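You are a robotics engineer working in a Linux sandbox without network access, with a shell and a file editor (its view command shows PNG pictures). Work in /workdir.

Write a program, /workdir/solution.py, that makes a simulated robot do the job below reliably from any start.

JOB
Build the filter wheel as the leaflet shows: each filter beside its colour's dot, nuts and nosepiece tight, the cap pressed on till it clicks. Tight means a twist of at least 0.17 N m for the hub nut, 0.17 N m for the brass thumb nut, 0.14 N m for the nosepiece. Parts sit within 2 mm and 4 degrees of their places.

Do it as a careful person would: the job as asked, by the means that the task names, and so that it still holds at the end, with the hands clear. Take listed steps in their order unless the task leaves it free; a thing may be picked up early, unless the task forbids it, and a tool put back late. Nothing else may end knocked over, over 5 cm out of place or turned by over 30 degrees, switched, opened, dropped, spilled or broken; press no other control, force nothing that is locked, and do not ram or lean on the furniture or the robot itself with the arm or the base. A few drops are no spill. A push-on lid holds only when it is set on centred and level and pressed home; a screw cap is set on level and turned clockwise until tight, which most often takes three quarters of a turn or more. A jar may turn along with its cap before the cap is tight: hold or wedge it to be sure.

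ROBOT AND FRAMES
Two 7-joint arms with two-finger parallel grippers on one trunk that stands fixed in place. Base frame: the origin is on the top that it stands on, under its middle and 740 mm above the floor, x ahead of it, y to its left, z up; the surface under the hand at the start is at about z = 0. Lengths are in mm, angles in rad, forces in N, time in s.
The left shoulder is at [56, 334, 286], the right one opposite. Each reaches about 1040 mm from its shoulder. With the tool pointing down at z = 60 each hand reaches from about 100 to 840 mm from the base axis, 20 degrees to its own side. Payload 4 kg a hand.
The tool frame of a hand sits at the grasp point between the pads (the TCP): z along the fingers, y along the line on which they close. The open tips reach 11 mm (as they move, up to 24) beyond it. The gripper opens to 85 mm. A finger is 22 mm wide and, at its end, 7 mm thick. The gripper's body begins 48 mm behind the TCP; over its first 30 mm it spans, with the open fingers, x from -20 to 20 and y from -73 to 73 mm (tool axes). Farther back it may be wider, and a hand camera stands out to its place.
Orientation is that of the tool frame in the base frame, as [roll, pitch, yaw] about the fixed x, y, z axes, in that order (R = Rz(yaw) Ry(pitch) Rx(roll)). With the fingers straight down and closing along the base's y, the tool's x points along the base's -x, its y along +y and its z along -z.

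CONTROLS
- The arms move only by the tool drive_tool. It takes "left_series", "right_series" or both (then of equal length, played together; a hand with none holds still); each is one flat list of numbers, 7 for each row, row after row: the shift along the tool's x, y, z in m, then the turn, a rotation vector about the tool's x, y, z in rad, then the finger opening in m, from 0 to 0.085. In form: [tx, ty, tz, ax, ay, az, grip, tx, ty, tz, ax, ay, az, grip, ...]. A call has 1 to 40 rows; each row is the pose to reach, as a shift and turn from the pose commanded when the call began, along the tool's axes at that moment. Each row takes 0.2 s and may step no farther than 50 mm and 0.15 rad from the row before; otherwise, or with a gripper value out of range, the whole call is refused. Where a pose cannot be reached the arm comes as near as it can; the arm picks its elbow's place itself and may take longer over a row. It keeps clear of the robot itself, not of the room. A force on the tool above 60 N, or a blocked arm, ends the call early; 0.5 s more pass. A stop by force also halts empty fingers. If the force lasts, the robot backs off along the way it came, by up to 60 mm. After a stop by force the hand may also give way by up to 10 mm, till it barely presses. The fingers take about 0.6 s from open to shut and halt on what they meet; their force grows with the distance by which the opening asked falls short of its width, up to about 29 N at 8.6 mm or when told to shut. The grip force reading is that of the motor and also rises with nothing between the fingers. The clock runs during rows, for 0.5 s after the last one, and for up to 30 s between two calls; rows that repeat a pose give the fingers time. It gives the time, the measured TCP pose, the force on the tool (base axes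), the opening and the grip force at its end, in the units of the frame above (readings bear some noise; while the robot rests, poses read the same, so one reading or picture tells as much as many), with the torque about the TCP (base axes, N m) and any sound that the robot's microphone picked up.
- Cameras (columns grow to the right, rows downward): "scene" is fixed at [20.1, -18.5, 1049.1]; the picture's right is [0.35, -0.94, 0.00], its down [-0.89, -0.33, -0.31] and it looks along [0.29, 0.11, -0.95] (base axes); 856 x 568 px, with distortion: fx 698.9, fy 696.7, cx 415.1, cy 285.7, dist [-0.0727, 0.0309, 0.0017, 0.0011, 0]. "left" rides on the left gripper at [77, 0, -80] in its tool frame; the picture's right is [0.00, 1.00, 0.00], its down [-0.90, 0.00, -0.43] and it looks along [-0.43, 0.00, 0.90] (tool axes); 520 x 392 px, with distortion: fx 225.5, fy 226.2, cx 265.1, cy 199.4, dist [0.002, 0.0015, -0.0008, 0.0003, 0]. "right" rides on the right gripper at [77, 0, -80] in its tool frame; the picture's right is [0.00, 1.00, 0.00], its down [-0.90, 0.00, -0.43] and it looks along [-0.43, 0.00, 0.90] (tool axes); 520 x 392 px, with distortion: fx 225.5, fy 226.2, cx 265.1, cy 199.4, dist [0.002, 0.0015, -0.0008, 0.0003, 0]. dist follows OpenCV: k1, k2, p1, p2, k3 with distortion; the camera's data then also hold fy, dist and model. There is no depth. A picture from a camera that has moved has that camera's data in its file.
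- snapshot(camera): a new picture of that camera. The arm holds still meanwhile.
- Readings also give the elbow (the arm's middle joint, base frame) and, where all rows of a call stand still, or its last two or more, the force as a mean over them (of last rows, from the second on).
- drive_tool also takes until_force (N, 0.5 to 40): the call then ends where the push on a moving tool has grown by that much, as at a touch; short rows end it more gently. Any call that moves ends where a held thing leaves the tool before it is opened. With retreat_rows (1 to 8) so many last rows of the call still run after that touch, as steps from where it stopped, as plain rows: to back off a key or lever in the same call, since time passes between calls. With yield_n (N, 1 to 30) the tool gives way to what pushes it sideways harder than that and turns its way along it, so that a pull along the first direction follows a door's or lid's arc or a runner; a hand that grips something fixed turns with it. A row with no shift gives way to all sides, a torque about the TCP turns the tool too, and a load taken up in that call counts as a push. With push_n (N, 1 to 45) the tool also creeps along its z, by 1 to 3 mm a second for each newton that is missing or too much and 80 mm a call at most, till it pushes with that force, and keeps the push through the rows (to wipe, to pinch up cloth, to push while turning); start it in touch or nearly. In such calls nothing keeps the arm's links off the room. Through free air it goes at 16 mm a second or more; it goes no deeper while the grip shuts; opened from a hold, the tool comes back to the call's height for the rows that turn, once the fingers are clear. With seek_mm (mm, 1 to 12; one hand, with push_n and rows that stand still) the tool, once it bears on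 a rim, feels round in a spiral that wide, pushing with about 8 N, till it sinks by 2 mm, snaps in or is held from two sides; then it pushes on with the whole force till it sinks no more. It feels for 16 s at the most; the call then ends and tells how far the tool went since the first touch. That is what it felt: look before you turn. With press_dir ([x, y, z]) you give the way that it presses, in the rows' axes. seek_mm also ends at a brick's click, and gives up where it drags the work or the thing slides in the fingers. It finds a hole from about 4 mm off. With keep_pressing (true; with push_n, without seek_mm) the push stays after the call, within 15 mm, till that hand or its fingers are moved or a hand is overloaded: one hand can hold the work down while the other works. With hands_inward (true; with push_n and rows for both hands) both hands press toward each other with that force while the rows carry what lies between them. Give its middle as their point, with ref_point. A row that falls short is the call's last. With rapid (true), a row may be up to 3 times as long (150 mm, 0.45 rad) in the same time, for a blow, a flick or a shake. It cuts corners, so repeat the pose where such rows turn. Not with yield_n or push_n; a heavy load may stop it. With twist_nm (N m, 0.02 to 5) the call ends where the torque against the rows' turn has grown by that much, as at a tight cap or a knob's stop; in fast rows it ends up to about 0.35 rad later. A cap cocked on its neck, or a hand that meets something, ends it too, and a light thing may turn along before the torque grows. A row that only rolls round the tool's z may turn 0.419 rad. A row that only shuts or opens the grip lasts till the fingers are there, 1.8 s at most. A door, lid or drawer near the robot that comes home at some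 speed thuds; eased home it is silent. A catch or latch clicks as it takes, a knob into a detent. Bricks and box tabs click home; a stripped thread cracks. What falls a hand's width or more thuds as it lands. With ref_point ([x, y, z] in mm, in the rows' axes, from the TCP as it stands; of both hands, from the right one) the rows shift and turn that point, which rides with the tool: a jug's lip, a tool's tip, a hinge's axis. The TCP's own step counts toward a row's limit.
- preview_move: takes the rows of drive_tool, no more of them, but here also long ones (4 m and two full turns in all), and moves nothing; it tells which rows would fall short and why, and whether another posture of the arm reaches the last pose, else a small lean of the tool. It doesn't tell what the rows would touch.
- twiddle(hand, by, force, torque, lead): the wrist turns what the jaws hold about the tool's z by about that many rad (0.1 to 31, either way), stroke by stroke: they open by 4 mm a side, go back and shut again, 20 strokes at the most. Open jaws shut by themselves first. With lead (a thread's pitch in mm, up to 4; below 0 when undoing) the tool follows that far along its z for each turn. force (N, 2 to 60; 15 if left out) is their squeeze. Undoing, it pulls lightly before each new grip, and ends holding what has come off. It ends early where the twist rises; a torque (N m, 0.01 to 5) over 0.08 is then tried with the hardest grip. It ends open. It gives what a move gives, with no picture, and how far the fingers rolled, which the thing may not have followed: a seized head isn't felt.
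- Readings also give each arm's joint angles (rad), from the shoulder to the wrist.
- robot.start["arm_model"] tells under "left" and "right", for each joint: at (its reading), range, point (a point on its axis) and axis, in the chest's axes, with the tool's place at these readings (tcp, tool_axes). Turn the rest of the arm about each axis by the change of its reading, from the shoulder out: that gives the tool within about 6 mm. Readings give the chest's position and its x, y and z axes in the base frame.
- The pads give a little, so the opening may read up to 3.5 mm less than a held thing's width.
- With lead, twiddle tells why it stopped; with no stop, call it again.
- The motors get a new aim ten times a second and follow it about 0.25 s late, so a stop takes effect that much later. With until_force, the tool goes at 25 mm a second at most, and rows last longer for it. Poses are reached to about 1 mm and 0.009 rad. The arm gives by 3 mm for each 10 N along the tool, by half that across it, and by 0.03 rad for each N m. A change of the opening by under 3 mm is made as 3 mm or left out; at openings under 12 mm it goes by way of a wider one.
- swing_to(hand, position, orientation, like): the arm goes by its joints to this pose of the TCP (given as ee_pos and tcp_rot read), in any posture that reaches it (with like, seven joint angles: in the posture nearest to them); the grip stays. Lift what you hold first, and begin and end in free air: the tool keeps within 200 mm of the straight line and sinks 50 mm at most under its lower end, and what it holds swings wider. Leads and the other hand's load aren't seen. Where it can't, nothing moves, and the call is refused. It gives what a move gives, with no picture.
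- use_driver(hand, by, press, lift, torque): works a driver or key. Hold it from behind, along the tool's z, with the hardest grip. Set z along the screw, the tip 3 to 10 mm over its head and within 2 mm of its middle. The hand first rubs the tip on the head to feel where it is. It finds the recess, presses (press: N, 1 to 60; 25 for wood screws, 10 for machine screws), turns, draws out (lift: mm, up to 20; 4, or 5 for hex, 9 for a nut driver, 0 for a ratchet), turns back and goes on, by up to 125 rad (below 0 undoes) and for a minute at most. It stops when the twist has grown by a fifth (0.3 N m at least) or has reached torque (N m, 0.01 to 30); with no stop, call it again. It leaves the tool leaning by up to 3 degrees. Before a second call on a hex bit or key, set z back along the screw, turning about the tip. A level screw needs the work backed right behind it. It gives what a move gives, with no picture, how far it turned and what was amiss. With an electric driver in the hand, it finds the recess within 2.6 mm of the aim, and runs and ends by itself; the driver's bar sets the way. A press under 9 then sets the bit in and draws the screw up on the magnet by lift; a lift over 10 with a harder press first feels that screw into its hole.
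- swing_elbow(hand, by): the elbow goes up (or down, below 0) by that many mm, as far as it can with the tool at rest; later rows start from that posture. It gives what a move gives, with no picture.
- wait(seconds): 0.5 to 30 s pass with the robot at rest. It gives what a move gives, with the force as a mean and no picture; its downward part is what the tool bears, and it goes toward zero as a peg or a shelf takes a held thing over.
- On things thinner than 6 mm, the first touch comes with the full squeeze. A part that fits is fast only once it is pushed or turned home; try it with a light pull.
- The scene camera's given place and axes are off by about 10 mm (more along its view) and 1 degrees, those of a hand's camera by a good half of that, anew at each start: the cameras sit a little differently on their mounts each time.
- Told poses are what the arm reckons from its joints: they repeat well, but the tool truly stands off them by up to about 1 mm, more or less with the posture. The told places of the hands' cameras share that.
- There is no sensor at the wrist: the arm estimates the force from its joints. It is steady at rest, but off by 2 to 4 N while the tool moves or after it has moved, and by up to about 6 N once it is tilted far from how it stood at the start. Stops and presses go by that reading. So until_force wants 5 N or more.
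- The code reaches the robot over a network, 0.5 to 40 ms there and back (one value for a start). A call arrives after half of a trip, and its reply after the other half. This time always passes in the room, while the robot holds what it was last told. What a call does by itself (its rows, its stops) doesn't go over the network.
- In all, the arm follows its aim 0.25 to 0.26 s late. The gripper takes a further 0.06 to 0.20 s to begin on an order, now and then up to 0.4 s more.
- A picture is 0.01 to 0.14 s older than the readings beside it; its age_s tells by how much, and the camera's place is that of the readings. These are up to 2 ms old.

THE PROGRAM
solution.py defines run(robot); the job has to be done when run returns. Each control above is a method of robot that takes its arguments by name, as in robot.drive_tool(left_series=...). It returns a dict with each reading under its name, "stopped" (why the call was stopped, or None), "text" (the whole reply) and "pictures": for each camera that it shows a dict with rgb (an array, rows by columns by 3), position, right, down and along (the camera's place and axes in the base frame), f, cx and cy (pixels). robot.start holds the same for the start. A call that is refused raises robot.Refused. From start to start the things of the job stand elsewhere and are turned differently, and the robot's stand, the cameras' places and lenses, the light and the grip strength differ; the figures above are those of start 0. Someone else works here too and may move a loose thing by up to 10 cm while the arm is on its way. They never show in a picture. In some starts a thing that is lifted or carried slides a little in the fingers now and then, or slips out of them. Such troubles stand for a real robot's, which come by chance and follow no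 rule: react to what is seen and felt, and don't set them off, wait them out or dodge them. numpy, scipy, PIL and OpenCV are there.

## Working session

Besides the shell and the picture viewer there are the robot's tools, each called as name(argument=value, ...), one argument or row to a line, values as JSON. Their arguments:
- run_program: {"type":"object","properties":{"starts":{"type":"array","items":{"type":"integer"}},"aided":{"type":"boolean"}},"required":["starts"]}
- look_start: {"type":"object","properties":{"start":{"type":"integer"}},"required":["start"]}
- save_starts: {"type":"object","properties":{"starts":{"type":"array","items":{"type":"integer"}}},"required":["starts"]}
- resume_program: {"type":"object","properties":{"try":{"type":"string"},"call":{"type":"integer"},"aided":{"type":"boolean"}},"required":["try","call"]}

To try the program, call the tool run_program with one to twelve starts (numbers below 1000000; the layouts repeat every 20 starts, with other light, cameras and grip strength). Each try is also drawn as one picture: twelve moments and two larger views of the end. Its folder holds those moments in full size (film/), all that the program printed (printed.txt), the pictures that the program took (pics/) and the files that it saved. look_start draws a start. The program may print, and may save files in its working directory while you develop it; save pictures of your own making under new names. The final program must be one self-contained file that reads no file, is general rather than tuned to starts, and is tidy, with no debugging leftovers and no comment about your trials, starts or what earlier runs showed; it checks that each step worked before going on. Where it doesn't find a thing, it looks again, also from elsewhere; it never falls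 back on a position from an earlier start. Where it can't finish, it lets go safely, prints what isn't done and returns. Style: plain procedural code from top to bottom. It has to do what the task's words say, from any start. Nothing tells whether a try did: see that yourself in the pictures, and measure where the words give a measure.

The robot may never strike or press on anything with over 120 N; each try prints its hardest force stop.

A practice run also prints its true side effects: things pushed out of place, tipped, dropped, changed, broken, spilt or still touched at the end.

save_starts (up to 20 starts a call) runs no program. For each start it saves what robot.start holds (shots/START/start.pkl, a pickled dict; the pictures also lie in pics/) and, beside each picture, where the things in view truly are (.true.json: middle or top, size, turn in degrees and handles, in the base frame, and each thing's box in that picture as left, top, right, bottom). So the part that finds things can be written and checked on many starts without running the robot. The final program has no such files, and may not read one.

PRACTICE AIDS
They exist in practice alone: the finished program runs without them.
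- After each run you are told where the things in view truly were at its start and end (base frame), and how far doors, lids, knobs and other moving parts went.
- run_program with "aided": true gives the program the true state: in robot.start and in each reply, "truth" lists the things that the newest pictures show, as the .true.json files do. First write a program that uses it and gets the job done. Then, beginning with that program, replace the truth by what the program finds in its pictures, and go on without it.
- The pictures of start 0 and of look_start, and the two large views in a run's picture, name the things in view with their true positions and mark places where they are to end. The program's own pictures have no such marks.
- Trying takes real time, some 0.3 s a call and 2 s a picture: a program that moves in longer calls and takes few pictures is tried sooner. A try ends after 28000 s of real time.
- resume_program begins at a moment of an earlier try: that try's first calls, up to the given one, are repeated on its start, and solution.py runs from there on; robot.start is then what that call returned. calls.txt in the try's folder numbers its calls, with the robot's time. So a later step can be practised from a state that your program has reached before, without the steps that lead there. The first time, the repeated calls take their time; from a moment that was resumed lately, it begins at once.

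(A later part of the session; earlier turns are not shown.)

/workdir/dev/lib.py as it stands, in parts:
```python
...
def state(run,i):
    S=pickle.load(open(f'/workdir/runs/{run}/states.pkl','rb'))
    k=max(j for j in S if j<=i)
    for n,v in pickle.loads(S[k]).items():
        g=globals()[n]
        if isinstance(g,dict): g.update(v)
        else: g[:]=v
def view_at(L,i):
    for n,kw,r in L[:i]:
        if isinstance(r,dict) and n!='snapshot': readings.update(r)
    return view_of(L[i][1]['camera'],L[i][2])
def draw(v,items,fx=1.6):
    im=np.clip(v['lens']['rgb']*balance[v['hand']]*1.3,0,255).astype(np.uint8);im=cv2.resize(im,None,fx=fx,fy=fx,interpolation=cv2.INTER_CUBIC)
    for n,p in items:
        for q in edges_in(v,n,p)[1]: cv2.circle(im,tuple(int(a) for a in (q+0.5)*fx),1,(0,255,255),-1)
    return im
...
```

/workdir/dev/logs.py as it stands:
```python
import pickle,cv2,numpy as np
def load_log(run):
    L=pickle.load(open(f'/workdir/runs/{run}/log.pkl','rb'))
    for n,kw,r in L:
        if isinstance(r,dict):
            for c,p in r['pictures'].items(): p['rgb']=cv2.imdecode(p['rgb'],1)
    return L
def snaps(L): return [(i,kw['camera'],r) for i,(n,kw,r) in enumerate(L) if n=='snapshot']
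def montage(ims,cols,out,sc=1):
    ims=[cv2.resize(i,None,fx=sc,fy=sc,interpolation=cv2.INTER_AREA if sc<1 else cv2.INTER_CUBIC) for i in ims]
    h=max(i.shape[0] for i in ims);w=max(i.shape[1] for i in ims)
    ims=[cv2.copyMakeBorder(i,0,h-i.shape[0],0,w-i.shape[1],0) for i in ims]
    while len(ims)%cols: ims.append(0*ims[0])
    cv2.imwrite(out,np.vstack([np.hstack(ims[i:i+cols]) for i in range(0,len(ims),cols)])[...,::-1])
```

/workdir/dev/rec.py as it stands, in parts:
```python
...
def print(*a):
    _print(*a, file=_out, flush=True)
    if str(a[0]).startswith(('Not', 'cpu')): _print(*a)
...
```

```bash
cd /workdir && cat mk.sh dev/rec.py dev/fast.py dev/mix.py dev/lib.py dev/ev.py dev/fin.py dev/lf.py; ls runs | tail -5; ls runs/022* | head -30
```

```text
#!/bin/bash
# usage: mk.sh files... -> solution.py
cat "$@" > solution.py && python3 -m py_compile solution.py && echo ok $(wc -l < solution.py) lines


# ======== development wrapper (not part of the final program) ========
_out = open('debug.txt', 'w')
_print = print
def print(*a):
    _print(*a, file=_out, flush=True)
    if str(a[0]).startswith(('Not', 'cpu')): _print(*a)
import pickle as _pk, time as _tm, traceback as _tb
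_run = run
_log = []
class _Rec:
    def __init__(s, r): s.r = r; s.start = r.start; s.Refused = r.Refused; s._keep('start', {}, r.start)
    def _keep(s, n, kw, rep):
        d = dict(rep)
        d['pictures'] = {c: {**p, 'rgb': cv2.imencode('.png', p['rgb'])[1]} for c, p in rep.get('pictures', {}).items()}
        _log.append((n, kw, d))
    def __getattr__(s, n):
        def f(**kw):
            try: rep = getattr(s.r, n)(**kw)
            except s.Refused as e:
                print('   REFUSED', n, e); _log.append((n, kw, 'refused ' + str(e))); raise
            s._keep(n, kw, rep)
            t = [l for l in rep['text'].split('\n') if not l.startswith(('left_', 'right_', 'chest', 'time_s', 'left joints', 'right joints', 'truth', 'head pan'))]
            t = [l.replace('the force on the tool changed by as much as was asked; the commanded pose now lies on the row\'s line, as far along as the tool got', 'force') for l in t]
            if (t or rep['stopped']) and n not in ('snapshot',) and not (n == 'swing_elbow' and not rep['stopped']): print('   #%d %s t=%s' % (len(_log) - 1, n, rep.get('time_s')), ' | '.join(t)[:400])
            return rep
        return f
def dbg(*a):
    print('[%d]' % (len(_log) - 1), *[np.round(x, 2) if isinstance(x, (np.ndarray, float)) else x for x in a])
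def run(robot):
    np.set_printoptions(precision=2, suppress=True, linewidth=170)
    t0 = _tm.process_time()
    try: _run(_Rec(robot))
    finally:
        _pk.dump(_log, open('log.pkl', 'wb')); print('cpu', round(_tm.process_time() - t0, 1))
def pz(p): return np.r_[p[:3,3],np.degrees(turn_of(upright(0,0,0,-heading(p))@p)[:2]),np.degrees(heading(p))]
_states={}
def keep():
    _states[len(_log)-1]=_pk.dumps(dict(readings={k:v for k,v in readings.items() if k!='pictures'},opening=opening,offset=offset,mount=mount,balance=balance,held=held,breadth=breadth,sighting=sighting,things=things,fitted=fitted))
    _pk.dump(_states,open('states.pkl','wb')); dbg('state kept')
def restore(b):
    import base64
    for k,v in _pk.loads(base64.b64decode(b)).items():
        g=globals()[k]
        if isinstance(g,dict): g.update(v)
        else: g[:]=v
# development only: no screwing, no pressing
STEPS[:] = [s for s in STEPS if s[0] != "hub nut"]
def screw_home(robot, hand, seat):
    let_go(robot, hand); return True
def press_home(robot, hand, seat): return True
STEPS[-1] = ("cap", "nosepiece", (0, 0, 28.5, 0))
STEPS[-2] = ("nosepiece", "cover", (0, -40, 31.5, 0))
STEPS[-3] = ("thumb nut", "cover", (-72, 0, 33.5, 0))
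STEPS[-4] = ("thumb nut", "cover", (72, 0, 33.5, 0))
ENTRY["nosepiece"] = (3, 0.5); ENTRY["thumb nut"] = (6.5, 0)
# development only: tosses or drops parts and lets the program recover
TN={'base':'drive base','carousel':'filter carousel','keeper':'black keeper plate','cover':'red wheel cover','thumb nut':'brass thumb nut','cap':'yellow dust cap'}
_X={'armed':False}
def tell(robot,name,near):
    for h in HANDS: park(robot,h)
    T=[t for t in note(robot.wait(seconds=0.5)).get('truth') or [] if t['name']==TN.get(name,name)]
    T.sort(key=lambda t:np.hypot(*(np.array(t['centre'][:2])-near[:2])))
    dbg('TRUE',name,[(t['centre'],t['tilt']) for t in T])
_search=search
def search(robot,name,place,failed=()):
    keep();tell(robot,name,place);r=_search(robot,name,place,failed)
    dbg('SEARCHED',name,r,r and (middle_of(name,things[-1]['pose']).round(1),round(np.degrees(tilt_of(things[-1]['pose'])))));keep()
    return r
def toss_run(robot,rng):
    survey(robot)
    names=[str(n) for n in rng.permutation(['thumb nut','hub nut','cap','nosepiece',rng.choice(list(FILTERS))])]
    for name in names:
        thing=known(name)[0]
        cost,hand,lean,take,give=min(best_grasp(h,thing,thing['pose'],LEANS) for h in HANDS)
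        if not np.isfinite(cost): continue
        park(robot,OTHER[hand])
        try:
            if not pick(robot,hand,thing,take,lean): find_lost(robot);continue
            spots=[s for s in free_spots(name,pose_of('base')) if s[0,3]<400];G=[]
            for s in spots:
                g=tool_down((*s[:2,3],rng.uniform(70,110)),bearing(s[:3,3]-SHOULDER[hand]),-1.0)
                if in_reach(hand,g,28) and clearance([g],hand_balls(40),obstacles())>15: G.append(g)
            g=G[rng.integers(min(len(G),20))];up=tool_down(g[:3,3],heading(g))
            travel(robot,hand,up);straight(robot,hand,g);dbg('===== TOSS',name,hand)
            give_up(robot,hand);rise(robot,hand,30);straight(robot,hand,shifted(up,(0,0,30)));park(robot,hand)
        except Slipped: give_up(robot,hand)
        for k in range(6):
            try:
                find_lost(robot)
                if name in missing() and not search_table(robot,name): dbg('!! GONE');return
                F=[t for t in known(name) if not standing(t['pose'])]
                if not F: dbg('RECOVERED',name,k);break
                if not rescue(robot,F[0]): dbg('!! NO RESCUE');break
            except Slipped: give_up(robot,'left' if held['left'] else 'right')
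        else: dbg('!! NOT RECOVERED')
_drive=drive
def drive(robot,hand,poses,**o):
    if _X['armed'] and held[hand] and not o:
        near=[k for k,p in enumerate(poses) if apart(p@held[hand][1],pose_of('base'))<120 and (p@held[hand][1])[2,3]>20]
        hit=[k for k in near if _X['rng'].random()<0.16]
        if hit:
            k=hit[0];poses=(poses+[poses[-1]]*3)[:k+3];s=rows(hand,poses)
            for j in range(k,len(poses)): s[hand+'_series'][7*j+6]=(GRIP[held[hand][0]][0]+12)/1000
            note(robot.drive_tool(**s));_X['armed']=False;dbg('DROPPED')
            raise Slipped
    return _drive(robot,hand,poses,**o)
_do_step=do_step
def do_step(robot,step):
    _X['armed']=_X['rng'].random()<CHANCE.get(step[0],0.15)
    return _do_step(robot,step)
CHANCE={'carousel':.5,'keeper':.5,'cover':.5,'thumb nut':.5,'nosepiece':.5,'cap':.5,'hub nut':.5}
_real=run
def run(robot):
    note(robot.start)
    _X['rng']=rng=np.random.default_rng(int(abs(readings['left_ee_pos'][0]*1000+readings['right_ee_pos'][1]*77+robot.start['pictures']['scene']['rgb'].sum()))%2**31)
    toss_run(robot,rng) if rng.random()<TOSS else _real(robot)
TOSS=1.0
exec(open('/workdir/dev/off.py').read())
def dbg(*a): print(*a)
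def state(run,i):
    S=pickle.load(open(f'/workdir/runs/{run}/states.pkl','rb'))
    k=max(j for j in S if j<=i)
    for n,v in pickle.loads(S[k]).items():
        g=globals()[n]
        if isinstance(g,dict): g.update(v)
        else: g[:]=v
def view_at(L,i):
    for n,kw,r in L[:i]:
        if isinstance(r,dict) and n!='snapshot': readings.update(r)
    return view_of(L[i][1]['camera'],L[i][2])
def draw(v,items,fx=1.6):
    im=np.clip(v['lens']['rgb']*balance[v['hand']]*1.3,0,255).astype(np.uint8);im=cv2.resize(im,None,fx=fx,fy=fx,interpolation=cv2.INTER_CUBIC)
    for n,p in items:
        for q in edges_in(v,n,p)[1]: cv2.circle(im,tuple(int(a) for a in (q+0.5)*fx),1,(0,255,255),-1)
    return im
import re
TN={'base':'drive base','carousel':'filter carousel','keeper':'black keeper plate','cover':'red wheel cover','thumb nut':'brass thumb nut','cap':'yellow dust cap'}
def samples(pat):
    S=[]
    for d in sorted(glob.glob('/workdir/runs/%s*'%pat)):
        run=os.path.basename(d);L=None;last=0
        for l in open(d+'/debug.txt'):
            if 'state kept' in l: last=int(re.match(r'\[(\d+)',l).group(1))
            m=re.match(r'\[(\d+)\] SAMPLE (.*?) from',l)
            if m:
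                L=L or load_log(run);i=int(m.group(1));S.append((run,L,last,i,m.group(2)))
    return S
def setup(s):
    run,L,a,b,name=s;state(run,a)
    V=[view_at(L,i) for i in range(a,b+1) if L[i][0]=='snapshot']
    place=things[-1]['pose'];T=[]
    for i in range(a+1,min(b+6,len(L))):
        if isinstance(L[i][2],dict): T+=[t for t in L[i][2].get('truth') or [] if t['name']==TN.get(name,name)]
    T=[t for t in T if np.hypot(*(np.array(t['centre'][:2])-place[:2,3]))<150 and not(name=='thumb nut' and t['tilt']<3 and 56<t['centre'][2]<60)]
    return V,place,(T[0] if T else None)
def crop(v,p,half=34,size=200):
    c=project(v,np.array([p],float))[0];d=np.linalg.norm(eye(v)[:3,3]-p);h=half*225/d*1.1;s=size/(2*h)
    M=np.array([[s,0,size/2-s*c[0]],[0,s,size/2-s*c[1]]])
    return cv2.warpAffine(np.clip(v['lens']['rgb']*balance[v['hand']]*1.3,0,255).astype(np.uint8),M,(size,size),flags=cv2.INTER_CUBIC),M
import os

def tossed(pat):
    for d in sorted(glob.glob('/workdir/runs/%s*'%pat)):
        run=os.path.basename(d);L=None
        for l in open(d+'/debug.txt'):
            if 'TOSSED' in l:
                name,a,b,c,place,centre,tilt=eval(l.split('TOSSED ')[1]);L=L or load_log(run);state(run,a)
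                far=[view_at(L,i) for i in range(a,b) if L[i][0]=='snapshot'];close=[view_at(L,i) for i in range(b,c) if L[i][0]=='snapshot']
                yield run[4:],name,far,close,np.array(place),np.array(centre),tilt
def tdeg(p): return np.degrees(tilt_of(p))
def show(v,name,p,c,half=26,size=200):
    im,M=crop(v,c,half,size)
    if p is not None:
        for q in outline_in(v,name,p)[1]: cv2.circle(im,tuple(int(x) for x in (M@[*q,1]*16).round()),16,(0,255,255),-1,cv2.LINE_AA,4)
    return im
import sys,re,glob,os
for d in sorted(glob.glob(f'/workdir/runs/{sys.argv[1]}*')):
    f=d+'/debug.txt' if os.path.exists(d+'/debug.txt') else d+'/printed.txt'
    print('==',os.path.basename(d));cur='';started=False
    for l in open(f):
        l=l.rstrip().replace('; the commanded pose is now the measured one','')
        if '=====' in l: cur=l[:60];started=True;continue
        v=[float(x) for x in re.findall(r'-?\d+\.?\d*',l.split(']',1)[-1])] if l.startswith('[') else []
        odd=any(k in l for k in ('AMISS','SLIPPED','lost','REFUSED','reach','heard','down 1','down 2','down 3','Not done','Traceback','Error','blocked','left the tool','!!')) and 'heard: snap' not in l
        odd|=started and ' found ' in l
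        if 'in hand' in l: odd|=max(abs(v[0]),abs(v[1]))>0.7 or abs(v[5])>0.5
        if 'placed' in l: odd|=(v[0]**2+v[1]**2)**.5>1.5 or v[6]<0.3
        if 'stopped' in l and ': force' not in l and 'twist at the wrist' not in l: odd=True
        if odd:
            if cur: print(cur);cur=''
            print('    ',l[:230])
import sys,pickle,glob,os,numpy as np
# last true pose of each part, against its place
ANG={"red": -90, "orange": -30, "yellow": 30,"green": 90, "blue": 150, "purple": 210}
for d in sorted(glob.glob(f'/workdir/runs/{sys.argv[1]}*')):
    L=pickle.load(open(d+'/log.pkl','rb'));last={}
    for i,(n,kw,r) in enumerate(L):
        if isinstance(r,dict):
            for th in r.get('truth') or []: last[th['name']]=(i,th)
    if not last: continue
    b=last['drive base'][1];out=[]
    for k,(i,th) in last.items():
        if k in('drive base','filter wheel leaflet','brass thumb nut'): continue
        a=np.radians(b['yaw']);R=np.array([[np.cos(a),np.sin(a)],[-np.sin(a),np.cos(a)]])
        p=R@(np.array(th['centre'][:2])-b['centre'][:2]);w=k.split()[0];extra=''
        if k.endswith(' filter'):
            q=np.radians(ANG[w]);p=np.array([[np.cos(q),np.sin(q)],[-np.sin(q),np.cos(q)]])@p-(40,0)
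        elif 'nose' in k or 'cap' in k: p=p-(0,-40)
        elif 'nut' not in k: extra=' yaw%+d'%((th['yaw']-b['yaw']+180)%360-180)
        out.append('%s@%d(%.1f,%.1f) z%d t%d%s'%(k.split()[-1 if 'filter' not in k.split()[-1] else 0],i,*p,th['centre'][2],th['tilt'],extra))
    print(os.path.basename(d),'; '.join(out))
exec(open('/workdir/dev/lib.py').read())
# calls over which things moved that were not in hand
for d in sorted(glob.glob('/workdir/runs/%s*'%sys.argv[1])):
    run=os.path.basename(d);L=load_log(run);last={};prev=None
    for i,(n,kw,r) in enumerate(L):
        if not isinstance(r,dict): continue
        for t in r.get('truth') or []:
            if t['name'] in ('filter wheel leaflet','drive base'):
                o=last.get(t['name'])
                if o and (np.linalg.norm(np.subtract(o[1]['centre'],t['centre']))>2.5 or abs(o[1]['yaw']-t['yaw'])>2):
                    print(run,t['name'],o[0],o[1]['centre'],'->',i,t['centre'],t['yaw'],n,[k[:5] for k in kw],np.round(r.get('left_ee_pos',0)),np.round(r.get('right_ee_pos',0)))
                last[t['name']]=(i,t)
022_start85
022_start86
022_start87
022_start88
022_start89
runs/022_start84:
calls.txt
debug.txt
film
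film.png
log.pkl
pics
printed.txt
solution.py
states.pkl

runs/022_start85:
calls.txt
debug.txt
film
film.png
log.pkl
pics
printed.txt
solution.py

runs/022_start86:
calls.txt
debug.txt
film
film.png
log.pkl
pics
printed.txt
solution.py
```

```bash
cd /workdir && for s in 86 87 88; do echo == $s; grep -E "TOSS|TRUE|SEARCHED|RECOVERED|rescue|!!|turned|shut|set down|SLIPPED|calibrated" runs/022_start$s/debug.txt | cut -c1-200; done
```

```text
== 86
[22] calibrated left [257.95 -45.77   0.     0.     0.   173.1 ] 0.95 0.96 [ 77.27   2.98 -88.9 ]
[41] calibrated right [258.22 -46.61   0.     0.     0.   173.13] 0.96 0.97 [ 83.01   4.68 -73.04]
[80]  shut blue filter 28.1 38.5
[85] ===== TOSS blue filter left
[85]  SLIPPED blue filter [ 258.67 -349.31   63.06    1.08  -74.77  -74.93]
[91] TRUE blue filter [([256.0, -340.0, 14.0], 66)]
[106] SEARCHED blue filter True (array([ 256.2, -339.1,   13.6]), 65)
[106] ===== rescue blue filter left width 28.0 twist 0.03 lean -15.0 grasp [ 8.29  0.   24.72] (np.float64(25.0), np.float64(25.434775095421337)) spot [ 171.35 -186.33   42.97]
[112]  shut blue filter 27.6 39.2
[115]   turned True True [ 1.3   1.13 -0.14  0.92  0.11  1.53 -0.06]
[116]  set down [ 170.72 -183.69    5.15  -23.93   -9.14   -8.03] 0.05
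[123] TRUE blue filter [([171.0, -186.0, 8.0], 0)]
[142] SEARCHED blue filter True (array([ 170.8, -185. ,    8.2]), 0)
[142] RECOVERED blue filter 1
[150]  shut hub nut 22.1 39.1
[155] ===== TOSS hub nut right
[155]  SLIPPED hub nut [279.43 286.24  63.07  74.96 -48.85 -13.38]
[160] TRUE hub nut []
[177] SEARCHED hub nut True (array([270.9, 262.4,   5.6]), 178)
[177] ===== rescue hub nut right width 22.0 twist -2.72 lean -35.0 grasp [ 3.68 -0.05 18.41] (np.float64(-60.0), np.float64(83.4355854027107)) spot [281.87 258.22  33.64]
[181]  shut hub nut 21.2 38.7
[185]   turned True True [ 1.12  1.03 -0.12  2.11 -0.02 -1.04  0.11]
[186]  set down [287.41 275.72  15.79  83.2    1.57 158.61] 5.28
[192] TRUE hub nut [([290.0, 280.0, 11.0], 90)]
[210] SEARCHED hub nut False False
[212] TRUE hub nut [([290.0, 280.0, 11.0], 90)]
[231] SEARCHED hub nut False False
[234] TRUE hub nut [([290.0, 280.0, 11.0], 90)]
[242] SEARCHED hub nut False False
[245] TRUE hub nut [([290.0, 280.0, 11.0], 90)]
[281] SEARCHED hub nut False False
[283] TRUE hub nut [([290.0, 280.0, 11.0], 90)]
[316] SEARCHED hub nut False False
[318] TRUE hub nut [([290.0, 280.0, 11.0], 90)]
[333] SEARCHED hub nut True (array([289.5, 279.6,   9.9]), 92)
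[333] ===== rescue hub nut right width 22.0 twist -0.01 lean 0.0 grasp [-7.25  0.   18.01] (np.float64(-60.0), np.float64(31.78807978006877)) spot [284.79 266.07  33.64]
[339]  shut hub nut 21.2 38.7
[342]   turned True True [ 1.06  1.05 -0.18  2.08 -0.02 -1.03  0.18]
[343]  set down [289.49 278.33   6.94 -25.53  18.    12.63] 2.79
[349] TRUE hub nut [([289.0, 276.0, 6.0], 0)]
[364] SEARCHED hub nut True (array([288.3, 275.9,   5.5]), 0)
[364] RECOVERED hub nut 2
[372]  shut cap 37.5 38.5
[378] ===== TOSS cap right
[378]  SLIPPED cap [297.88 217.65  79.93  42.73 -20.32  -1.82]
[383] TRUE cap [([302.0, 228.0, 7.0], 0)]
[398] SEARCHED cap True (array([301.7, 228.6,   7. ]), 0)
[398] RECOVERED cap 0
[406]  shut thumb nut 22.1 38.8
[411] ===== TOSS thumb nut right
[411]  SLIPPED thumb nut [173.21 302.55  89.66   0.11 -57.12  80.33]
[416] TRUE thumb nut [([174.0, 306.0, 6.0], 0), ([318.0, -307.0, 6.0], 0)]
[430] SEARCHED thumb nut False False
[432] TRUE thumb nut [([174.0, 306.0, 6.0], 0), ([318.0, -307.0, 6.0], 0)]
[442] SEARCHED thumb nut False False
[445] TRUE thumb nut [([318.0, -307.0, 6.0], 0), ([174.0, 306.0, 6.0], 0)]
[453] SEARCHED thumb nut False False
[456] TRUE thumb nut [([318.0, -307.0, 6.0], 0), ([174.0, 306.0, 6.0], 0)]
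[463] SEARCHED thumb nut False False
[466] TRUE thumb nut [([318.0, -307.0, 6.0], 0), ([174.0, 306.0, 6.0], 0)]
[482] SEARCHED thumb nut True (array([ 317.7, -306.3,    6. ]), 0)
[482] RECOVERED thumb nut 0
[489]  shut nosepiece 31.5 39.2
[494] ===== TOSS nosepiece left
[494]  SLIPPED nosepiece [ 177.05 -295.39   60.7     0.4   -47.27  -79.68]
[500] TRUE nosepiece [([179.0, -291.0, 20.0], 0)]
[523] SEARCHED nosepiece True (array([ 179.3, -290. ,   20. ]), 0)
[523] RECOVERED nosepiece 0
== 87
[21] calibrated left [414.04  -9.55   0.     0.     0.   -94.23] 0.97 0.98 [ 83.51   2.26 -82.89]
[39] calibrated right [413.77  -9.94   0.     0.     0.   -94.38] 0.98 0.98 [ 81.74   5.28 -79.45]
[46] TRUE hub nut [([391.0, -276.0, 6.0], 0)]
[62] SEARCHED hub nut True (array([ 391.5, -276.2,    5.5]), 0)
[68]  shut cap 38.1 26.5
[73] ===== TOSS cap right
[73]  SLIPPED cap [402.7  137.17  93.34  -0.48 -57.18  54.74]
[78] TRUE cap [([408.0, 150.0, 11.0], 12)]
[94] SEARCHED cap True (array([407.9, 150.6,   7. ]), 0)
[94] RECOVERED cap 0
[101]  shut blue filter 27.5 25.2
[106] ===== TOSS blue filter left
[106]  SLIPPED blue filter [ 344.86 -187.76   71.06  -52.04  -65.51    0.59]
[111] TRUE blue filter [([327.0, -154.0, 8.0], 180)]
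[129] SEARCHED blue filter True (array([ 326.9, -154. ,    8.4]), 178)
[129] ===== rescue blue filter left width 28.0 twist -0.98 lean -35.0 grasp [ 1.7   0.28 13.16] (np.float64(-60.0), np.float64(84.12455201683204)) spot [ 300.84 -141.71   33.46]
[135]  shut blue filter 27.5 26.0
[138]   turned True True [ 0.99  1.09 -0.13  2.41 -0.02 -1.4   0.13]
[139]  set down [ 306.59 -153.44   16.65   77.74   35.28   22.61] 3.24
[145] TRUE blue filter [([311.0, -162.0, 14.0], 90)]
[159] SEARCHED blue filter True (array([ 310.7, -161.4,   13.6]), 89)
[159] ===== rescue blue filter left width 28.0 twist 0.01 lean 0.0 grasp [-10.75   0.    18.01] (np.float64(-60.0), np.float64(29.268097540854058)) spot [ 303.57 -147.28   36.08]
[164]  shut blue filter 27.2 26.3
[167]   turned True True [ 0.98  1.08 -0.14  2.4  -0.01 -1.37  0.13]
[168]  set down [ 308.27 -155.96    5.24   29.14    5.63   16.47] -0.6
[174] TRUE blue filter [([307.0, -154.0, 8.0], 0)]
[192] SEARCHED blue filter True (array([ 307.5, -154.1,    8.2]), 0)
[192] RECOVERED blue filter 2
[201]  shut nosepiece 31.4 25.8
[206] ===== TOSS nosepiece left
[206]  SLIPPED nosepiece [ 412.47 -193.66   55.14   52.45  -23.04 -128.94]
[211] TRUE nosepiece [([393.0, -163.0, 17.0], 94)]
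[227] SEARCHED nosepiece True (array([ 392.8, -162.7,   16.3]), 96)
[227] ===== rescue nosepiece right width 31.0 twist 1.4 lean -15.0 grasp [-25.67   0.    21.77] (np.float64(-60.0), np.float64(20.824890773576684)) spot [245.46 167.68  50.27]
[232]  shut nosepiece 31.7 26.4
[235]   turned True True [ 1.3   1.02  0.12  2.43  0.04 -1.36 -0.11]
[236]  set down [248.34 174.33   4.56 -17.13 -11.74 -54.94] -0.58
[242] TRUE nosepiece [([247.0, 173.0, 20.0], 0)]
[261] SEARCHED nosepiece True (array([247.2, 173.4,  20. ]), 0)
[261] RECOVERED nosepiece 1
[267]  shut thumb nut 21.8 25.6
[272] ===== TOSS thumb nut right
[272]  SLIPPED thumb nut [384.   138.42  85.52 -20.1  -54.05  81.8 ]
[277] TRUE thumb nut [([390.0, 147.0, 6.0], 0), ([346.0, -222.0, 6.0], 0)]
[314] SEARCHED thumb nut True (array([390.5, 147.4,   6. ]), 0)
[314] RECOVERED thumb nut 0
== 88
[21] calibrated left [ 370.24   55.32    0.      0.      0.   -158.72] 0.96 0.97 [ 81.23   1.28 -87.32]
[40] calibrated right [ 369.37   55.93    0.      0.      0.   -158.66] 0.95 0.96 [ 71.62  -3.56 -66.61]
[48]  shut blue filter 28.0 43.7
[53] ===== TOSS blue filter left
[53]  SLIPPED blue filter [ 301.21 -310.45   89.39 -126.63   -6.7   103.81]
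[59] TRUE blue filter [([302.0, -317.0, 8.0], 0)]
[74] SEARCHED blue filter True (array([ 302.4, -317.1,    8.2]), 0)
[74] RECOVERED blue filter 0
[81]  shut nosepiece 31.7 44.2
[86] ===== TOSS nosepiece left
[86]  SLIPPED nosepiece [ 284.5  -277.55   65.46   35.94  -44.95 -117.21]
[91] TRUE nosepiece [([269.0, -242.0, 17.0], 94)]
[108] SEARCHED nosepiece True (array([ 269. , -242. ,   16.7]), 94)
[108] ===== rescue nosepiece right width 31.0 twist 0.87 lean -35.0 grasp [-22.33  -0.    30.95] (np.float64(-59.17655491229736), np.float64(0.0)) spot [264.29 165.99  47.03]
[115]  shut nosepiece 30.7 44.0
[119]   turned True True [ 1.19  1.01  0.03  2.41  0.02 -1.31 -0.03]
[120]  set down [269.59 180.04   0.35  -0.07   0.16 -33.72] 0.31
[126] TRUE nosepiece [([270.0, 180.0, 20.0], 0)]
[144] SEARCHED nosepiece True (array([270., 180.,  20.]), 0)
[144] RECOVERED nosepiece 1
[150]  shut thumb nut 21.6 43.6
[155] ===== TOSS thumb nut right
[155]  SLIPPED thumb nut [362.78 224.48  84.06  38.34 -65.88  15.74]
[160] TRUE thumb nut [([359.0, 216.0, 11.0], 90), ([195.0, -200.0, 6.0], 0)]
[176] SEARCHED thumb nut True (array([359.6, 216.5,  10.4]), 91)
[176] ===== rescue thumb nut left width 22.0 twist -1.42 lean -15.0 grasp [-7.77  0.   22.15] (np.float64(-60.0), np.float64(16.13763293240062)) spot [ 302.82 -184.63   33.64]
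[180]  shut thumb nut 21.1 44.3
[183]   turned True True [ 1.24  1.04  0.15  2.3   0.04 -1.25 -0.14]
[184]  set down [ 309.25 -198.76    3.9    14.59    6.35    2.25] 1.71
[190] TRUE thumb nut [([309.0, -199.0, 6.0], 0), ([195.0, -200.0, 6.0], 0)]
[208] SEARCHED thumb nut True (array([ 195.7, -200.4,    6. ]), 0)
[208] RECOVERED thumb nut 1
[216]  shut hub nut 22.1 43.9
[220] ===== TOSS hub nut right
[220]  SLIPPED hub nut [340.59 240.17  74.95  46.31 -34.44   2.54]
[225] TRUE hub nut [([342.0, 247.0, 6.0], 0)]
[240] SEARCHED hub nut True (array([342.4, 246.9,   5.5]), 0)
[240] RECOVERED hub nut 0
[248]  shut cap 38.1 43.2
[255] ===== TOSS cap right
[255]  SLIPPED cap [357.56 421.48  57.22   0.37 -57.35  67.97]
[261] TRUE cap [([365.0, 428.0, 7.0], 0)]
[277] SEARCHED cap True (array([365. , 428.6,   7. ]), 0)
[277] RECOVERED cap 0
```

```bash
cd /workdir && cat dev/off.py; grep -h calibrated runs/0[12]*/debug.txt | awk '{print}' | sed 's/.*calibrated//' | sort -k9 | head -150 | cut -c1-120 | tail -120
```

```text
import glob,sys,time
np_=None
for f in sorted(glob.glob('/workdir/src/[1-8]*.py')): exec(open(f).read())
exec(open('/workdir/dev/logs.py').read())
np.set_printoptions(precision=2,suppress=True,linewidth=170)
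NAMES={'drive base':'base','filter carousel':'carousel','black keeper plate':'keeper','red wheel cover':'cover','brass thumb nut':'thumb nut','yellow dust cap':'cap'}
class Fake:
    def __init__(s,r): s.r=r
    def snapshot(s,camera): return s.r
def view_of(c,r): return look(Fake(r),c)
def reset():
    balance.clear();things.clear();fitted.clear()
    mount.clear()
    for h in HANDS: held[h]=None
def truths(L):
    T=[]
    for n,kw,r in L:
        if isinstance(r,dict):
            for t in r.get('truth',[]) or []:
                nm=NAMES.get(t['name'],t['name'])
                if nm in BULK and not any(a==nm and (nm!='thumb nut' or np.hypot(*(p[:2,3]-t['centre'][:2]))<20) for a,p in T):
                    T.append((nm,upright(t['centre'][0],t['centre'][1],0,np.radians(t['yaw']))))
    return T
def overlay(view,name,pose,sc=4,half=None,gain=1.0):
    P,uv,n,tones=edges_in(view,name,pose)
    allp=project(view,apply(pose,EDGES[name][:,:3]))
    c=(allp.max(0)+allp.min(0))/2
    if half is None: half=int((allp.max(0)-allp.min(0)).max()/2+12)
    size=sc if sc>50 else 2*half*sc; s=size/(2*half)
    M=np.array([[s,0,size/2-s*c[0]],[0,s,size/2-s*c[1]]])
    im=cv2.warpAffine(np.clip(view['lens']['rgb']*balance[view['hand']]*gain,0,255).astype(np.uint8),M,(int(size),int(size)),flags=cv2.INTER_CUBIC)
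    for q in uv: cv2.circle(im,tuple(int(a) for a in (M@[*q,1]*16).round()),16,(0,255,255),-1,cv2.LINE_AA,4)
    return im
def pz(p): return np.r_[p[:3,3],np.degrees(turn_of(upright(0,0,0,-heading(p))@p)[:2]),np.degrees(heading(p))]
def pm(m): return np.r_[m[:3,3],np.degrees(turn_of(m))]
def views_of(L):
    V=[]
    for i,(n,kw,r) in enumerate(L):
        if not isinstance(r,dict): continue
        if n=='snapshot': v=view_of(kw['camera'],r);v['call']=i;V.append(v)
        else: note(r)
    return V
def old_view(f,hand):
    d=pickle.load(open(f,'rb'));T=np.eye(4);T[:3,3]=d['pose'][0];T[:3,:3]=d['pose'][1]
    readings.update({hand+'_ee_pos':T[:3,3],hand+'_tcp_rot':Rotation.from_matrix(T[:3,:3]).as_euler('xyz'),hand+'_opening':d['opening']})
    return view_of(hand,{'pictures':{hand:d}})
def old_views(tag,hand): return [old_view(f,hand) for f in sorted(glob.glob(f'/workdir/runs/005_start2/{tag}?.pkl'))]
 right [ 398.37   25.31    0.      0.      0.   -175.54] 0.92 0.94 [ 73.81   1.81 -82.3 ]
 left [357.32  30.34   0.     0.     0.   -91.15] 0.91 0.92 [ 75.82  -3.41 -76.7 ]
 right [ 370.2    55.6     0.      0.      0.   -158.51] 0.93 0.94 [ 71.94  -0.66 -78.52]
 right [ 370.11   55.6     0.      0.      0.   -158.76] 0.93 0.95 [ 71.45   0.28 -78.77]
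 right [ 398.78   24.5     0.      0.      0.   -175.79] 0.93 0.95 [ 74.41  -2.75 -86.63]
 left [273.54 -98.68   0.     0.     0.   -45.81] 0.95 0.93 [ 79.    -1.44 -85.89]
 right [ 273.4   -23.14    0.      0.      0.   -173.27] 0.94 0.94 [ 71.15  -3.19 -77.45]
 left [ 370.39   55.39    0.      0.      0.   -158.88] 0.94 0.95 [ 75.78  -0.49 -76.4 ]
 right [ 398.25   25.09    0.      0.      0.   -175.56] 0.94 0.95 [ 77.04   6.52 -88.88]
 left [ 370.91   55.2     0.      0.      0.   -158.86] 0.94 0.95 [ 79.06   1.33 -81.44]
 left [ 396.88   25.17    0.      0.      0.   -175.61] 0.94 0.96 [ 78.95  -7.79 -90.85]
 left [ 371.05   55.26    0.      0.      0.   -158.73] 0.94 0.96 [ 79.     1.1  -81.45]
 left [410.43  36.23   0.     0.     0.     2.82] 0.91 0.94 [ 67.8    5.47 -67.64]
 left [377.86 -52.75   0.     0.     0.   -54.25] 0.94 0.94 [ 73.56  -7.46 -85.14]
 left [414.41 -10.67   0.     0.     0.   -94.38] 0.93 0.94 [ 77.93  -4.89 -82.61]
 right [ 369.37   55.93    0.      0.      0.   -158.66] 0.95 0.96 [ 71.62  -3.56 -66.61]
 left [257.95 -45.77   0.     0.     0.   173.1 ] 0.95 0.96 [ 77.27   2.98 -88.9 ]
 right [ 272.53  -23.65    0.      0.      0.   -173.25] 0.95 0.97 [ 80.76  -3.06 -72.83]
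 right [336.42  -9.23   0.     0.     0.   171.22] 0.93 0.95 [ 78.6    1.94 -94.47]
 left [336.43  -9.01   0.     0.     0.   171.28] 0.93 0.95 [ 78.98  -0.06 -94.41]
 left [258.25 -46.58   0.     0.     0.   173.18] 0.93 0.95 [ 80.65   1.82 -78.74]
 right [410.32  36.35   0.     0.     0.     2.88] 0.94 0.95 [ 80.74   1.84 -82.61]
 left [257.99 -46.38   0.     0.     0.   173.17] 0.94 0.95 [ 82.36   0.42 -81.31]
 right [378.1  -52.88   0.     0.     0.   -54.2 ] 0.96 0.96 [ 78.38  -0.1  -85.3 ]
 left [ 370.24   55.32    0.      0.      0.   -158.72] 0.96 0.97 [ 81.23   1.28 -87.32]
 left [ 272.54  -23.42    0.      0.      0.   -173.14] 0.96 0.97 [ 81.82   0.86 -92.71]
 right [258.03 -46.78   0.     0.     0.   173.23] 0.95 0.96 [ 71.61  -1.9  -72.7 ]
 right [377.9  -52.52   0.     0.     0.   -54.18] 0.95 0.96 [ 73.83   2.26 -79.42]
 right [410.25  35.41   0.     0.     0.     2.75] 0.95 0.96 [ 73.91   0.94 -79.07]
 right [410.46  35.97   0.     0.     0.     2.89] 0.94 0.96 [ 76.12   4.26 -84.55]
 right [223.04 114.96   0.     0.     0.   163.61] 0.95 0.96 [ 77.66   8.91 -81.14]
 left [336.21  -9.26   0.     0.     0.   171.17] 0.95 0.96 [ 78.33  -1.81 -83.26]
 left [222.82 114.66   0.     0.     0.   163.48] 0.95 0.96 [ 80.35  -4.28 -81.92]
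 left [222.84 114.73   0.     0.     0.   163.57] 0.95 0.96 [ 80.53  -4.03 -81.93]
 left [409.42  36.23   0.     0.     0.     2.72] 0.96 0.96 [ 83.57   7.25 -89.22]
 right [271.64 -85.75   0.     0.     0.    47.33] 0.96 0.96 [ 84.13  -2.67 -89.92]
 left [251.95   9.69   0.     0.     0.    63.83] 0.97 0.96 [ 84.39   0.16 -87.42]
 right [414.2  -10.09   0.     0.     0.   -94.4 ] 0.97 0.97 [ 75.31  -1.47 -71.49]
 left [ 217.14 -100.33    0.      0.      0.   -113.69] 0.97 0.98 [ 69.12   0.44 -79.85]
 left [377.88 -52.56   0.     0.     0.   -54.2 ] 0.97 0.98 [ 71.43   1.28 -74.07]
 left [358.25  29.66   0.     0.     0.   -91.2 ] 0.97 0.98 [ 71.81   0.1  -79.12]
 left [307.32  57.5    0.     0.     0.    23.5 ] 0.97 0.98 [ 76.01  -1.27 -81.08]
 left [ 272.91  -23.87    0.      0.      0.   -173.21] 0.97 0.98 [ 80.1    1.33 -87.52]
 right [222.5  115.79   0.     0.     0.   163.61] 0.97 0.97 [ 64.72  -6.25 -69.01]
 left [273.09 -86.33   0.     0.     0.    47.26] 0.97 0.97 [ 71.66   4.87 -73.24]
 left [246.01   8.03   0.     0.     0.   163.62] 0.97 0.97 [ 72.76   0.22 -80.98]
 right [244.76   9.45   0.     0.     0.   163.49] 0.96 0.97 [ 73.34  -0.34 -74.98]
 right [306.74  56.12   0.     0.     0.    23.26] 0.98 0.97 [ 74.22   8.1  -85.41]
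 right [272.22 -85.99   0.     0.     0.    47.22] 0.97 0.97 [ 74.51  -0.04 -81.08]
 right [307.53  55.99   0.     0.     0.    23.32] 0.96 0.97 [ 75.07  -0.61 -78.56]
 right [274.67 -98.41   0.     0.     0.   -45.75] 0.97 0.97 [ 75.17   3.24 -78.44]
 left [271.96 -85.75   0.     0.     0.    47.28] 0.97 0.97 [ 75.33   1.15 -76.67]
 right [336.27  -9.23   0.     0.     0.   171.21] 0.95 0.97 [ 75.42  -4.38 -82.28]
 right [273.95 -98.67   0.     0.     0.   -45.73] 0.99 0.97 [ 75.96   1.57 -85.54]
 left [412.93  75.71   0.     0.     0.     6.93] 0.96 0.97 [ 76.12   3.3  -75.33]
 right [244.75   9.46   0.     0.     0.   163.44] 0.97 0.97 [ 76.15  -0.96 -83.44]
 right [252.37   9.7    0.     0.     0.    63.94] 0.98 0.97 [ 76.34   6.65 -86.72]
 right [307.14  57.22   0.     0.     0.    23.38] 0.97 0.97 [ 76.69   0.62 -78.66]
 right [413.11  75.24   0.     0.     0.     6.82] 0.97 0.97 [ 76.69   5.57 -80.1 ]
 right [377.76 -52.49   0.     0.     0.   -54.34] 0.96 0.97 [ 77.02  -0.73 -77.55]
 left [252.41   9.28   0.     0.     0.    63.98] 0.99 0.97 [ 77.96  -7.77 -76.74]
 right [252.33   9.48   0.     0.     0.    63.96] 0.97 0.97 [ 78.43  -2.43 -85.13]
 right [336.74  84.49   0.     0.     0.   -83.38] 0.97 0.97 [ 78.8    6.95 -92.27]
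 right [357.91  30.12   0.     0.     0.   -91.05] 0.97 0.97 [ 78.83  -0.87 -87.95]
 right [244.56   9.5    0.     0.     0.   163.63] 0.96 0.97 [ 78.97  -5.86 -74.8 ]
 left [244.19   8.14   0.     0.     0.   163.26] 0.95 0.97 [ 79.08  -1.81 -83.58]
 left [336.15  -9.04   0.     0.     0.   171.07] 0.96 0.97 [ 79.27  -3.2  -87.04]
 right [358.16  30.19   0.     0.     0.   -91.24] 0.97 0.97 [ 79.42  -9.33 -86.13]
 left [411.51  35.35   0.     0.     0.     2.62] 0.96 0.97 [ 80.53  -2.79 -83.59]
 left [252.21   9.66   0.     0.     0.    63.92] 0.99 0.97 [ 81.88  -1.64 -87.08]
 right [258.22 -46.61   0.     0.     0.   173.13] 0.96 0.97 [ 83.01   4.68 -73.04]
 left [413.29  75.44   0.     0.     0.     6.96] 0.96 0.97 [ 83.73   3.92 -84.83]
 left [307.07  57.01   0.     0.     0.    23.2 ] 0.98 0.98 [ 72.94  -3.12 -69.35]
 right [ 217.13  -99.86    0.      0.      0.   -113.69] 0.98 0.99 [ 72.54  -1.08 -79.81]
 left [ 216.14 -100.6     0.      0.      0.   -113.75] 0.98 0.99 [ 73.66   1.06 -80.44]
 right [222.4  115.67   0.     0.     0.   163.67] 0.97 0.98 [ 64.57  -6.65 -69.08]
 left [336.73  83.82   0.     0.     0.   -83.64] 0.99 0.98 [ 68.83  -0.64 -75.02]
 left [269.16 -42.15   0.     0.     0.   -90.15] 0.97 0.98 [ 69.12  -5.25 -65.33]
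 left [273.14 -98.46   0.     0.     0.   -45.69] 0.98 0.98 [ 71.64  -2.62 -78.5 ]
 right [414.28  -9.82   0.     0.     0.   -94.18] 0.99 0.98 [ 73.89   2.18 -80.01]
 right [253.39  10.22   0.     0.     0.    64.06] 0.98 0.98 [ 74.1   -1.79 -87.52]
 left [357.53  30.02   0.     0.     0.   -90.95] 0.96 0.98 [ 74.85  -2.96 -81.84]
 right [336.45  -8.68   0.     0.     0.   171.34] 0.97 0.98 [ 75.02  -8.53 -78.62]
 left [402.28 -39.96   0.     0.     0.   -75.68] 0.98 0.98 [ 75.79   0.29 -84.71]
 left [412.84  74.4    0.     0.     0.     6.77] 0.97 0.98 [ 75.87  -1.93 -77.41]
 right [337.29  83.58   0.     0.     0.   -83.69] 0.98 0.98 [ 76.39   2.59 -77.62]
 left [273.65 -98.61   0.     0.     0.   -45.82] 0.99 0.98 [ 76.45   3.76 -83.01]
 right [257.03 -47.35   0.     0.     0.   173.15] 0.97 0.98 [ 77.54  -2.23 -79.7 ]
 left [306.93  56.96   0.     0.     0.    23.47] 0.97 0.98 [ 77.64   4.22 -84.12]
 right [412.71  75.29   0.     0.     0.     6.77] 0.98 0.98 [ 77.84   3.19 -87.2 ]
 left [222.82 114.91   0.     0.     0.   163.61] 0.96 0.98 [ 79.12   3.35 -75.09]
 left [337.42  84.33   0.     0.     0.   -83.57] 0.99 0.98 [ 79.41  -1.58 -91.2 ]
 right [412.84  74.5    0.     0.     0.     6.78] 0.98 0.98 [ 79.44  -2.72 -84.3 ]
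 right [414.41  -9.61   0.     0.     0.   -94.35] 0.98 0.98 [ 79.83  -1.26 -75.68]
 left [244.62   9.48   0.     0.     0.   163.47] 0.97 0.98 [ 80.61   3.32 -80.79]
 right [336.66  84.18   0.     0.     0.   -83.45] 0.99 0.98 [ 81.03  -0.77 -84.1 ]
 right [413.77  -9.94   0.     0.     0.   -94.38] 0.98 0.98 [ 81.74   5.28 -79.45]
 left [337.21  84.32   0.     0.     0.   -83.56] 0.99 0.98 [ 82.47   0.54 -84.66]
 left [414.04  -9.55   0.     0.     0.   -94.23] 0.97 0.98 [ 83.51   2.26 -82.89]
 right [ 216.68  -99.91    0.      0.      0.   -113.68] 0.99 0.99 [ 76.8    6.78 -78.06]
 right [ 216.82  -99.84    0.      0.      0.   -113.59] 0.99 0.99 [ 76.84   7.06 -77.86]
 right [ 217.28  -99.11    0.      0.      0.   -113.55] 0.99 0.99 [ 78.34   0.1  -79.33]
 right [402.71 -39.58   0.     0.     0.   -75.75] 0.98 0.99 [ 68.99   7.29 -78.16]
 left [402.11 -40.03   0.     0.     0.   -75.79] 0.99 0.99 [ 71.26   0.9  -77.74]
 left [415.    -9.51   0.     0.     0.   -94.29] 0.98 0.99 [ 74.2   -3.79 -81.  ]
 left [377.93 -53.21   0.     0.     0.   -54.33] 0.98 0.99 [ 74.39   2.24 -71.72]
 right [402.84 -40.35   0.     0.     0.   -75.82] 0.99 0.99 [ 75.32  -2.17 -76.23]
 right [268.   -42.29   0.     0.     0.   -90.02] 0.99 0.99 [ 75.53  -2.27 -82.33]
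 left [402.19 -41.18   0.     0.     0.   -75.95] 0.99 0.99 [ 75.98  -3.26 -80.03]
 right [357.35  30.1    0.     0.     0.   -91.02] 0.99 0.99 [ 76.31  -1.22 -74.25]
 right [273.66 -98.86   0.     0.     0.   -45.79] 0.99 0.99 [ 76.55   3.48 -82.22]
 right [269.68 -41.08   0.     0.     0.   -90.01] 0.99 0.99 [ 77.74   2.42 -94.84]
 right [269.77 -41.     0.     0.     0.   -89.99] 0.99 0.99 [ 78.94   3.17 -84.34]
 left [269.46 -41.44   0.     0.     0.   -90.04] 0.99 0.99 [ 82.9   -1.77 -77.26]
 left [269.68 -42.24   0.     0.     0.   -90.18] 0.99 0.99 [ 84.55   0.61 -90.36]
 left [413.17  -9.3    0.     0.     0.   -94.15] 0.99 0.99 [ 85.86   2.73 -88.41]
 right [402.99 -39.99   0.     0.     0.   -75.73] 0.99 1.0 [ 77.44   5.75 -81.93]
 left [ 398.92   24.85    0.      0.      0.   -175.6 ] 0.91 0.94 [ 72.32  -0.44 -81.92]
 right [ 370.18   55.55    0.      0.      0.   -158.6 ] 0.96 0.97 [ 78.13   3.5  -85.49]
 left [ 217.16 -100.48    0.      0.      0.   -113.6 ] 0.98 0.98 [ 69.03   0.18 -79.65]
```

```bash
cd /workdir && awk '/^\[18[6-9]\]|^\[19[0-9]\]|^\[2[0-9][0-9]\]|^\[3[0-3][0-9]\]/' runs/022_start86/debug.txt | cut -c1-170 | head -50; echo; awk '/^\[41[0-9]\]|^\[4[2-8][0-9]\]/' runs/022_start86/debug.txt | cut -c1-170 | head -50; grep found runs/022_start86/debug.txt | cut -c1-100; cat dev/logs.py
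```

```text
[186]  set down [287.41 275.72  15.79  83.2    1.57 158.61] 5.28
[191] state kept
[192] TRUE hub nut [([290.0, 280.0, 11.0], 90)]
[199]   candidate hub nut [231.23 210.76   8.24] 49.07 0.55 25.67
[210]   examined hub nut [231.23 210.76   8.24] 49.07 0
[210]   candidate hub nut [243.11 208.01  23.91] 119.76 0.33 -6.04
[210]   candidate hub nut [290.07 280.89   6.02] 163.88 0.27 -63.51
[210] SEARCHED hub nut False False
[210] state kept
[210] state kept
[212] TRUE hub nut [([290.0, 280.0, 11.0], 90)]
[220]   candidate hub nut [266.64  -4.28  15.16] 28.58 0.55 26.37
[231]   examined hub nut [259.49  -1.08  14.87] 63.47 18.11
[231]   candidate hub nut [253.02 -45.39  43.07] 87.13 0.31 -6.49
[231]   candidate hub nut [268.91  14.72  18.06] 67.37 0.29 -10.32
[231] SEARCHED hub nut False False
[231] state kept
[231] state kept
[234] TRUE hub nut [([290.0, 280.0, 11.0], 90)]
[242]   candidate hub nut [ 287.5  -205.75    5.7 ] 171.46 0.38 1.03
[242]   candidate hub nut [ 304.88 -124.66   14.15] 59.67 0.34 -1.49
[242]   candidate hub nut [ 257.58 -247.12   13.02] 95.35 0.34 -1.51
[242] SEARCHED hub nut False False
[242] state kept
[242] state kept
[245] TRUE hub nut [([290.0, 280.0, 11.0], 90)]
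[252]   candidate hub nut [348.39 -20.52  16.7 ] 64.06 0.52 27.43
[263]   examined hub nut [348.39 -20.52  16.7 ] 64.06 0
[263]   candidate hub nut [337.39 -91.97  11.37] 112.04 0.46 18.51
[272]   examined hub nut [337.39 -91.97  11.37] 112.04 0
[272]   candidate hub nut [343.37 -48.01  13.18] 109.63 0.44 16.35
[281]   examined hub nut [337.7  -58.3   43.56] 103.24 -23.66
[281] SEARCHED hub nut False False
[281] state kept
[281] state kept
[283] TRUE hub nut [([290.0, 280.0, 11.0], 90)]
[290]   candidate hub nut [ 432.21 -183.82   26.06] 57.99 0.76 33.26
[299]   examined hub nut [ 432.47 -192.02   28.71] 59.04 13.63
[299]   candidate hub nut [ 414.77 -183.63   29.98] 68.96 0.6 31.03
[308]   examined hub nut [ 413.19 -195.59   29.83] 81.39 10.15
[308]   candidate hub nut [ 322.88 -302.46   11.39] 150.21 0.45 30.24
[316]   examined hub nut [ 322.88 -302.46   11.39] 150.21 0
[316] SEARCHED hub nut False False
[316] state kept
[316] state kept
[318] TRUE hub nut [([290.0, 280.0, 11.0], 90)]
[325]   candidate hub nut [291.09 280.61  10.69] 87.13 0.61 76.02
[333]   examined hub nut [289.45 279.59   9.9 ] 91.79 50.65
[333]   candidate hub nut [121.67 158.66  10.76] 57.53 0.39 5.69
[333]   candidate hub nut [288.32 270.97  20.61] 68.0 0.24 -148.14

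[411] ===== TOSS thumb nut right
[411]  SLIPPED thumb nut [173.21 302.55  89.66   0.11 -57.12  80.33]
[415] state kept
[416] TRUE thumb nut [([174.0, 306.0, 6.0], 0), ([318.0, -307.0, 6.0], 0)]
[430] SEARCHED thumb nut False False
[430] state kept
[430] state kept
[432] TRUE thumb nut [([174.0, 306.0, 6.0], 0), ([318.0, -307.0, 6.0], 0)]
[442] SEARCHED thumb nut False False
[442] state kept
[442] state kept
[445] TRUE thumb nut [([318.0, -307.0, 6.0], 0), ([174.0, 306.0, 6.0], 0)]
[453] SEARCHED thumb nut False False
[453] state kept
[453] state kept
[456] TRUE thumb nut [([318.0, -307.0, 6.0], 0), ([174.0, 306.0, 6.0], 0)]
[463] SEARCHED thumb nut False False
[463] state kept
[463] state kept
[466] TRUE thumb nut [([318.0, -307.0, 6.0], 0), ([174.0, 306.0, 6.0], 0)]
[474]   candidate thumb nut [ 318.04 -305.78    5.09] 6.08 0.9 114.53
[482]   examined thumb nut [ 317.69 -306.31    4.79] 3.94 89.26
[482] SEARCHED thumb nut True (array([ 317.7, -306.3,    6. ]), 0)
[482] state kept
[482] RECOVERED thumb nut 0
[485]  look1 [468.06 262.8    0.     0.     0.     0.  ] 0.94
[487]    z nosepiece [468.03 262.74  -0.23] 0.0
[487]  look2 [468.04 262.73  -0.11   0.     0.     0.  ] 0.79
[489]  shut nosepiece 31.5 39.2
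[42] found cover [ 463.18 -191.55    0.      0.      0.    -90.73] 0.83
[42] found carousel [450.16  11.43   0.     0.     0.    44.05] 0.98
[42] found keeper [ 287.8  -204.54    0.      0.      0.     95.98] 0.91
[42] found cap [ 485.97 -327.07    0.      0.      0.      0.  ] 0.87
[42] found nosepiece [467.12 263.04   0.     0.     0.     0.  ] 0.87
[42] found red filter [112.07 152.74   0.     0.     0.     0.  ] 0.93
[42] found orange filter [342.76 124.41   0.     0.     0.     0.  ] 0.97
[42] found yellow filter [406.4 218.    0.    0.    0.    0. ] 0.95
[42] found green filter [223.75 204.34   0.     0.     0.     0.  ] 0.95
[42] found blue filter [235.5  345.34   0.     0.     0.     0.  ] 0.97
[42] found purple filter [256.84  73.77   0.     0.     0.     0.  ] 0.96
[42] found thumb nut [ 422.81 -367.83    0.      0.      0.      0.  ] 0.97
[42] found thumb nut [ 317.5  -306.04    0.      0.      0.      0.  ] 0.93
[74] found hub nut [ 133.83 -270.01    0.      0.      0.      0.  ] 0.68
   REFUSED swing_to it found no way there; nothing moved
   REFUSED swing_to it found no way there; nothing moved
   REFUSED swing_to it found no way there; nothing moved
   REFUSED swing_to it found no way there; nothing moved
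   REFUSED swing_to it found no way there; nothing moved
import pickle,cv2,numpy as np
def load_log(run):
    L=pickle.load(open(f'/workdir/runs/{run}/log.pkl','rb'))
    for n,kw,r in L:
        if isinstance(r,dict):
            for c,p in r['pictures'].items(): p['rgb']=cv2.imdecode(p['rgb'],1)
    return L
def snaps(L): return [(i,kw['camera'],r) for i,(n,kw,r) in enumerate(L) if n=='snapshot']
def montage(ims,cols,out,sc=1):
    ims=[cv2.resize(i,None,fx=sc,fy=sc,interpolation=cv2.INTER_AREA if sc<1 else cv2.INTER_CUBIC) for i in ims]
    h=max(i.shape[0] for i in ims);w=max(i.shape[1] for i in ims)
    ims=[cv2.copyMakeBorder(i,0,h-i.shape[0],0,w-i.shape[1],0) for i in ims]
    while len(ims)%cols: ims.append(0*ims[0])
    cv2.imwrite(out,np.vstack([np.hstack(ims[i:i+cols]) for i in range(0,len(ims),cols)])[...,::-1])
```

```bash
cd /workdir && cat > /tmp/a.py <<'E'
exec(open('/workdir/dev/lib.py').read())
run='022_start86';L=load_log(run)
ims=[]
for a,b in ((191,200),(415,431)):
    state(run,a)
    V=[view_at(L,i) for i in range(a,b) if L[i][0]=='snapshot']
    print(len(V),[v['tool'][:3,3].round() for v in V])
    ims+=[draw(v,[],1.2) for v in V]
    while len(ims)%3: ims.append(ims[0]*0)
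montage(ims,3,'/workdir/v/a.png')
E
python3 /tmp/a.py; sed -n 415,432p runs/022_start86/calls.txt | cut -c1-150
```

```text
3 [array([322., 272., 190.]), array([324., 273., 190.]), array([323., 273., 190.])]
1 [array([170., 276., 190.])]
415 1013.4 s drive_tool
416 1014.4 s wait
417 1022.1 s drive_tool
418 1022.8 s drive_tool
419 1026.6 s drive_tool
420 1027.3 s drive_tool
421 1028.6 s swing_to
422 1029.3 s drive_tool
423 1033.3 s drive_tool
424 1036.6 s drive_tool
425 1038.0 s swing_elbow
426 1039.3 s drive_tool
427 1039.3 s snapshot
428 1047.7 s drive_tool
429 1048.7 s wait
430 1053.6 s drive_tool
431 1054.8 s swing_elbow
432 1054.8 s snapshot
```

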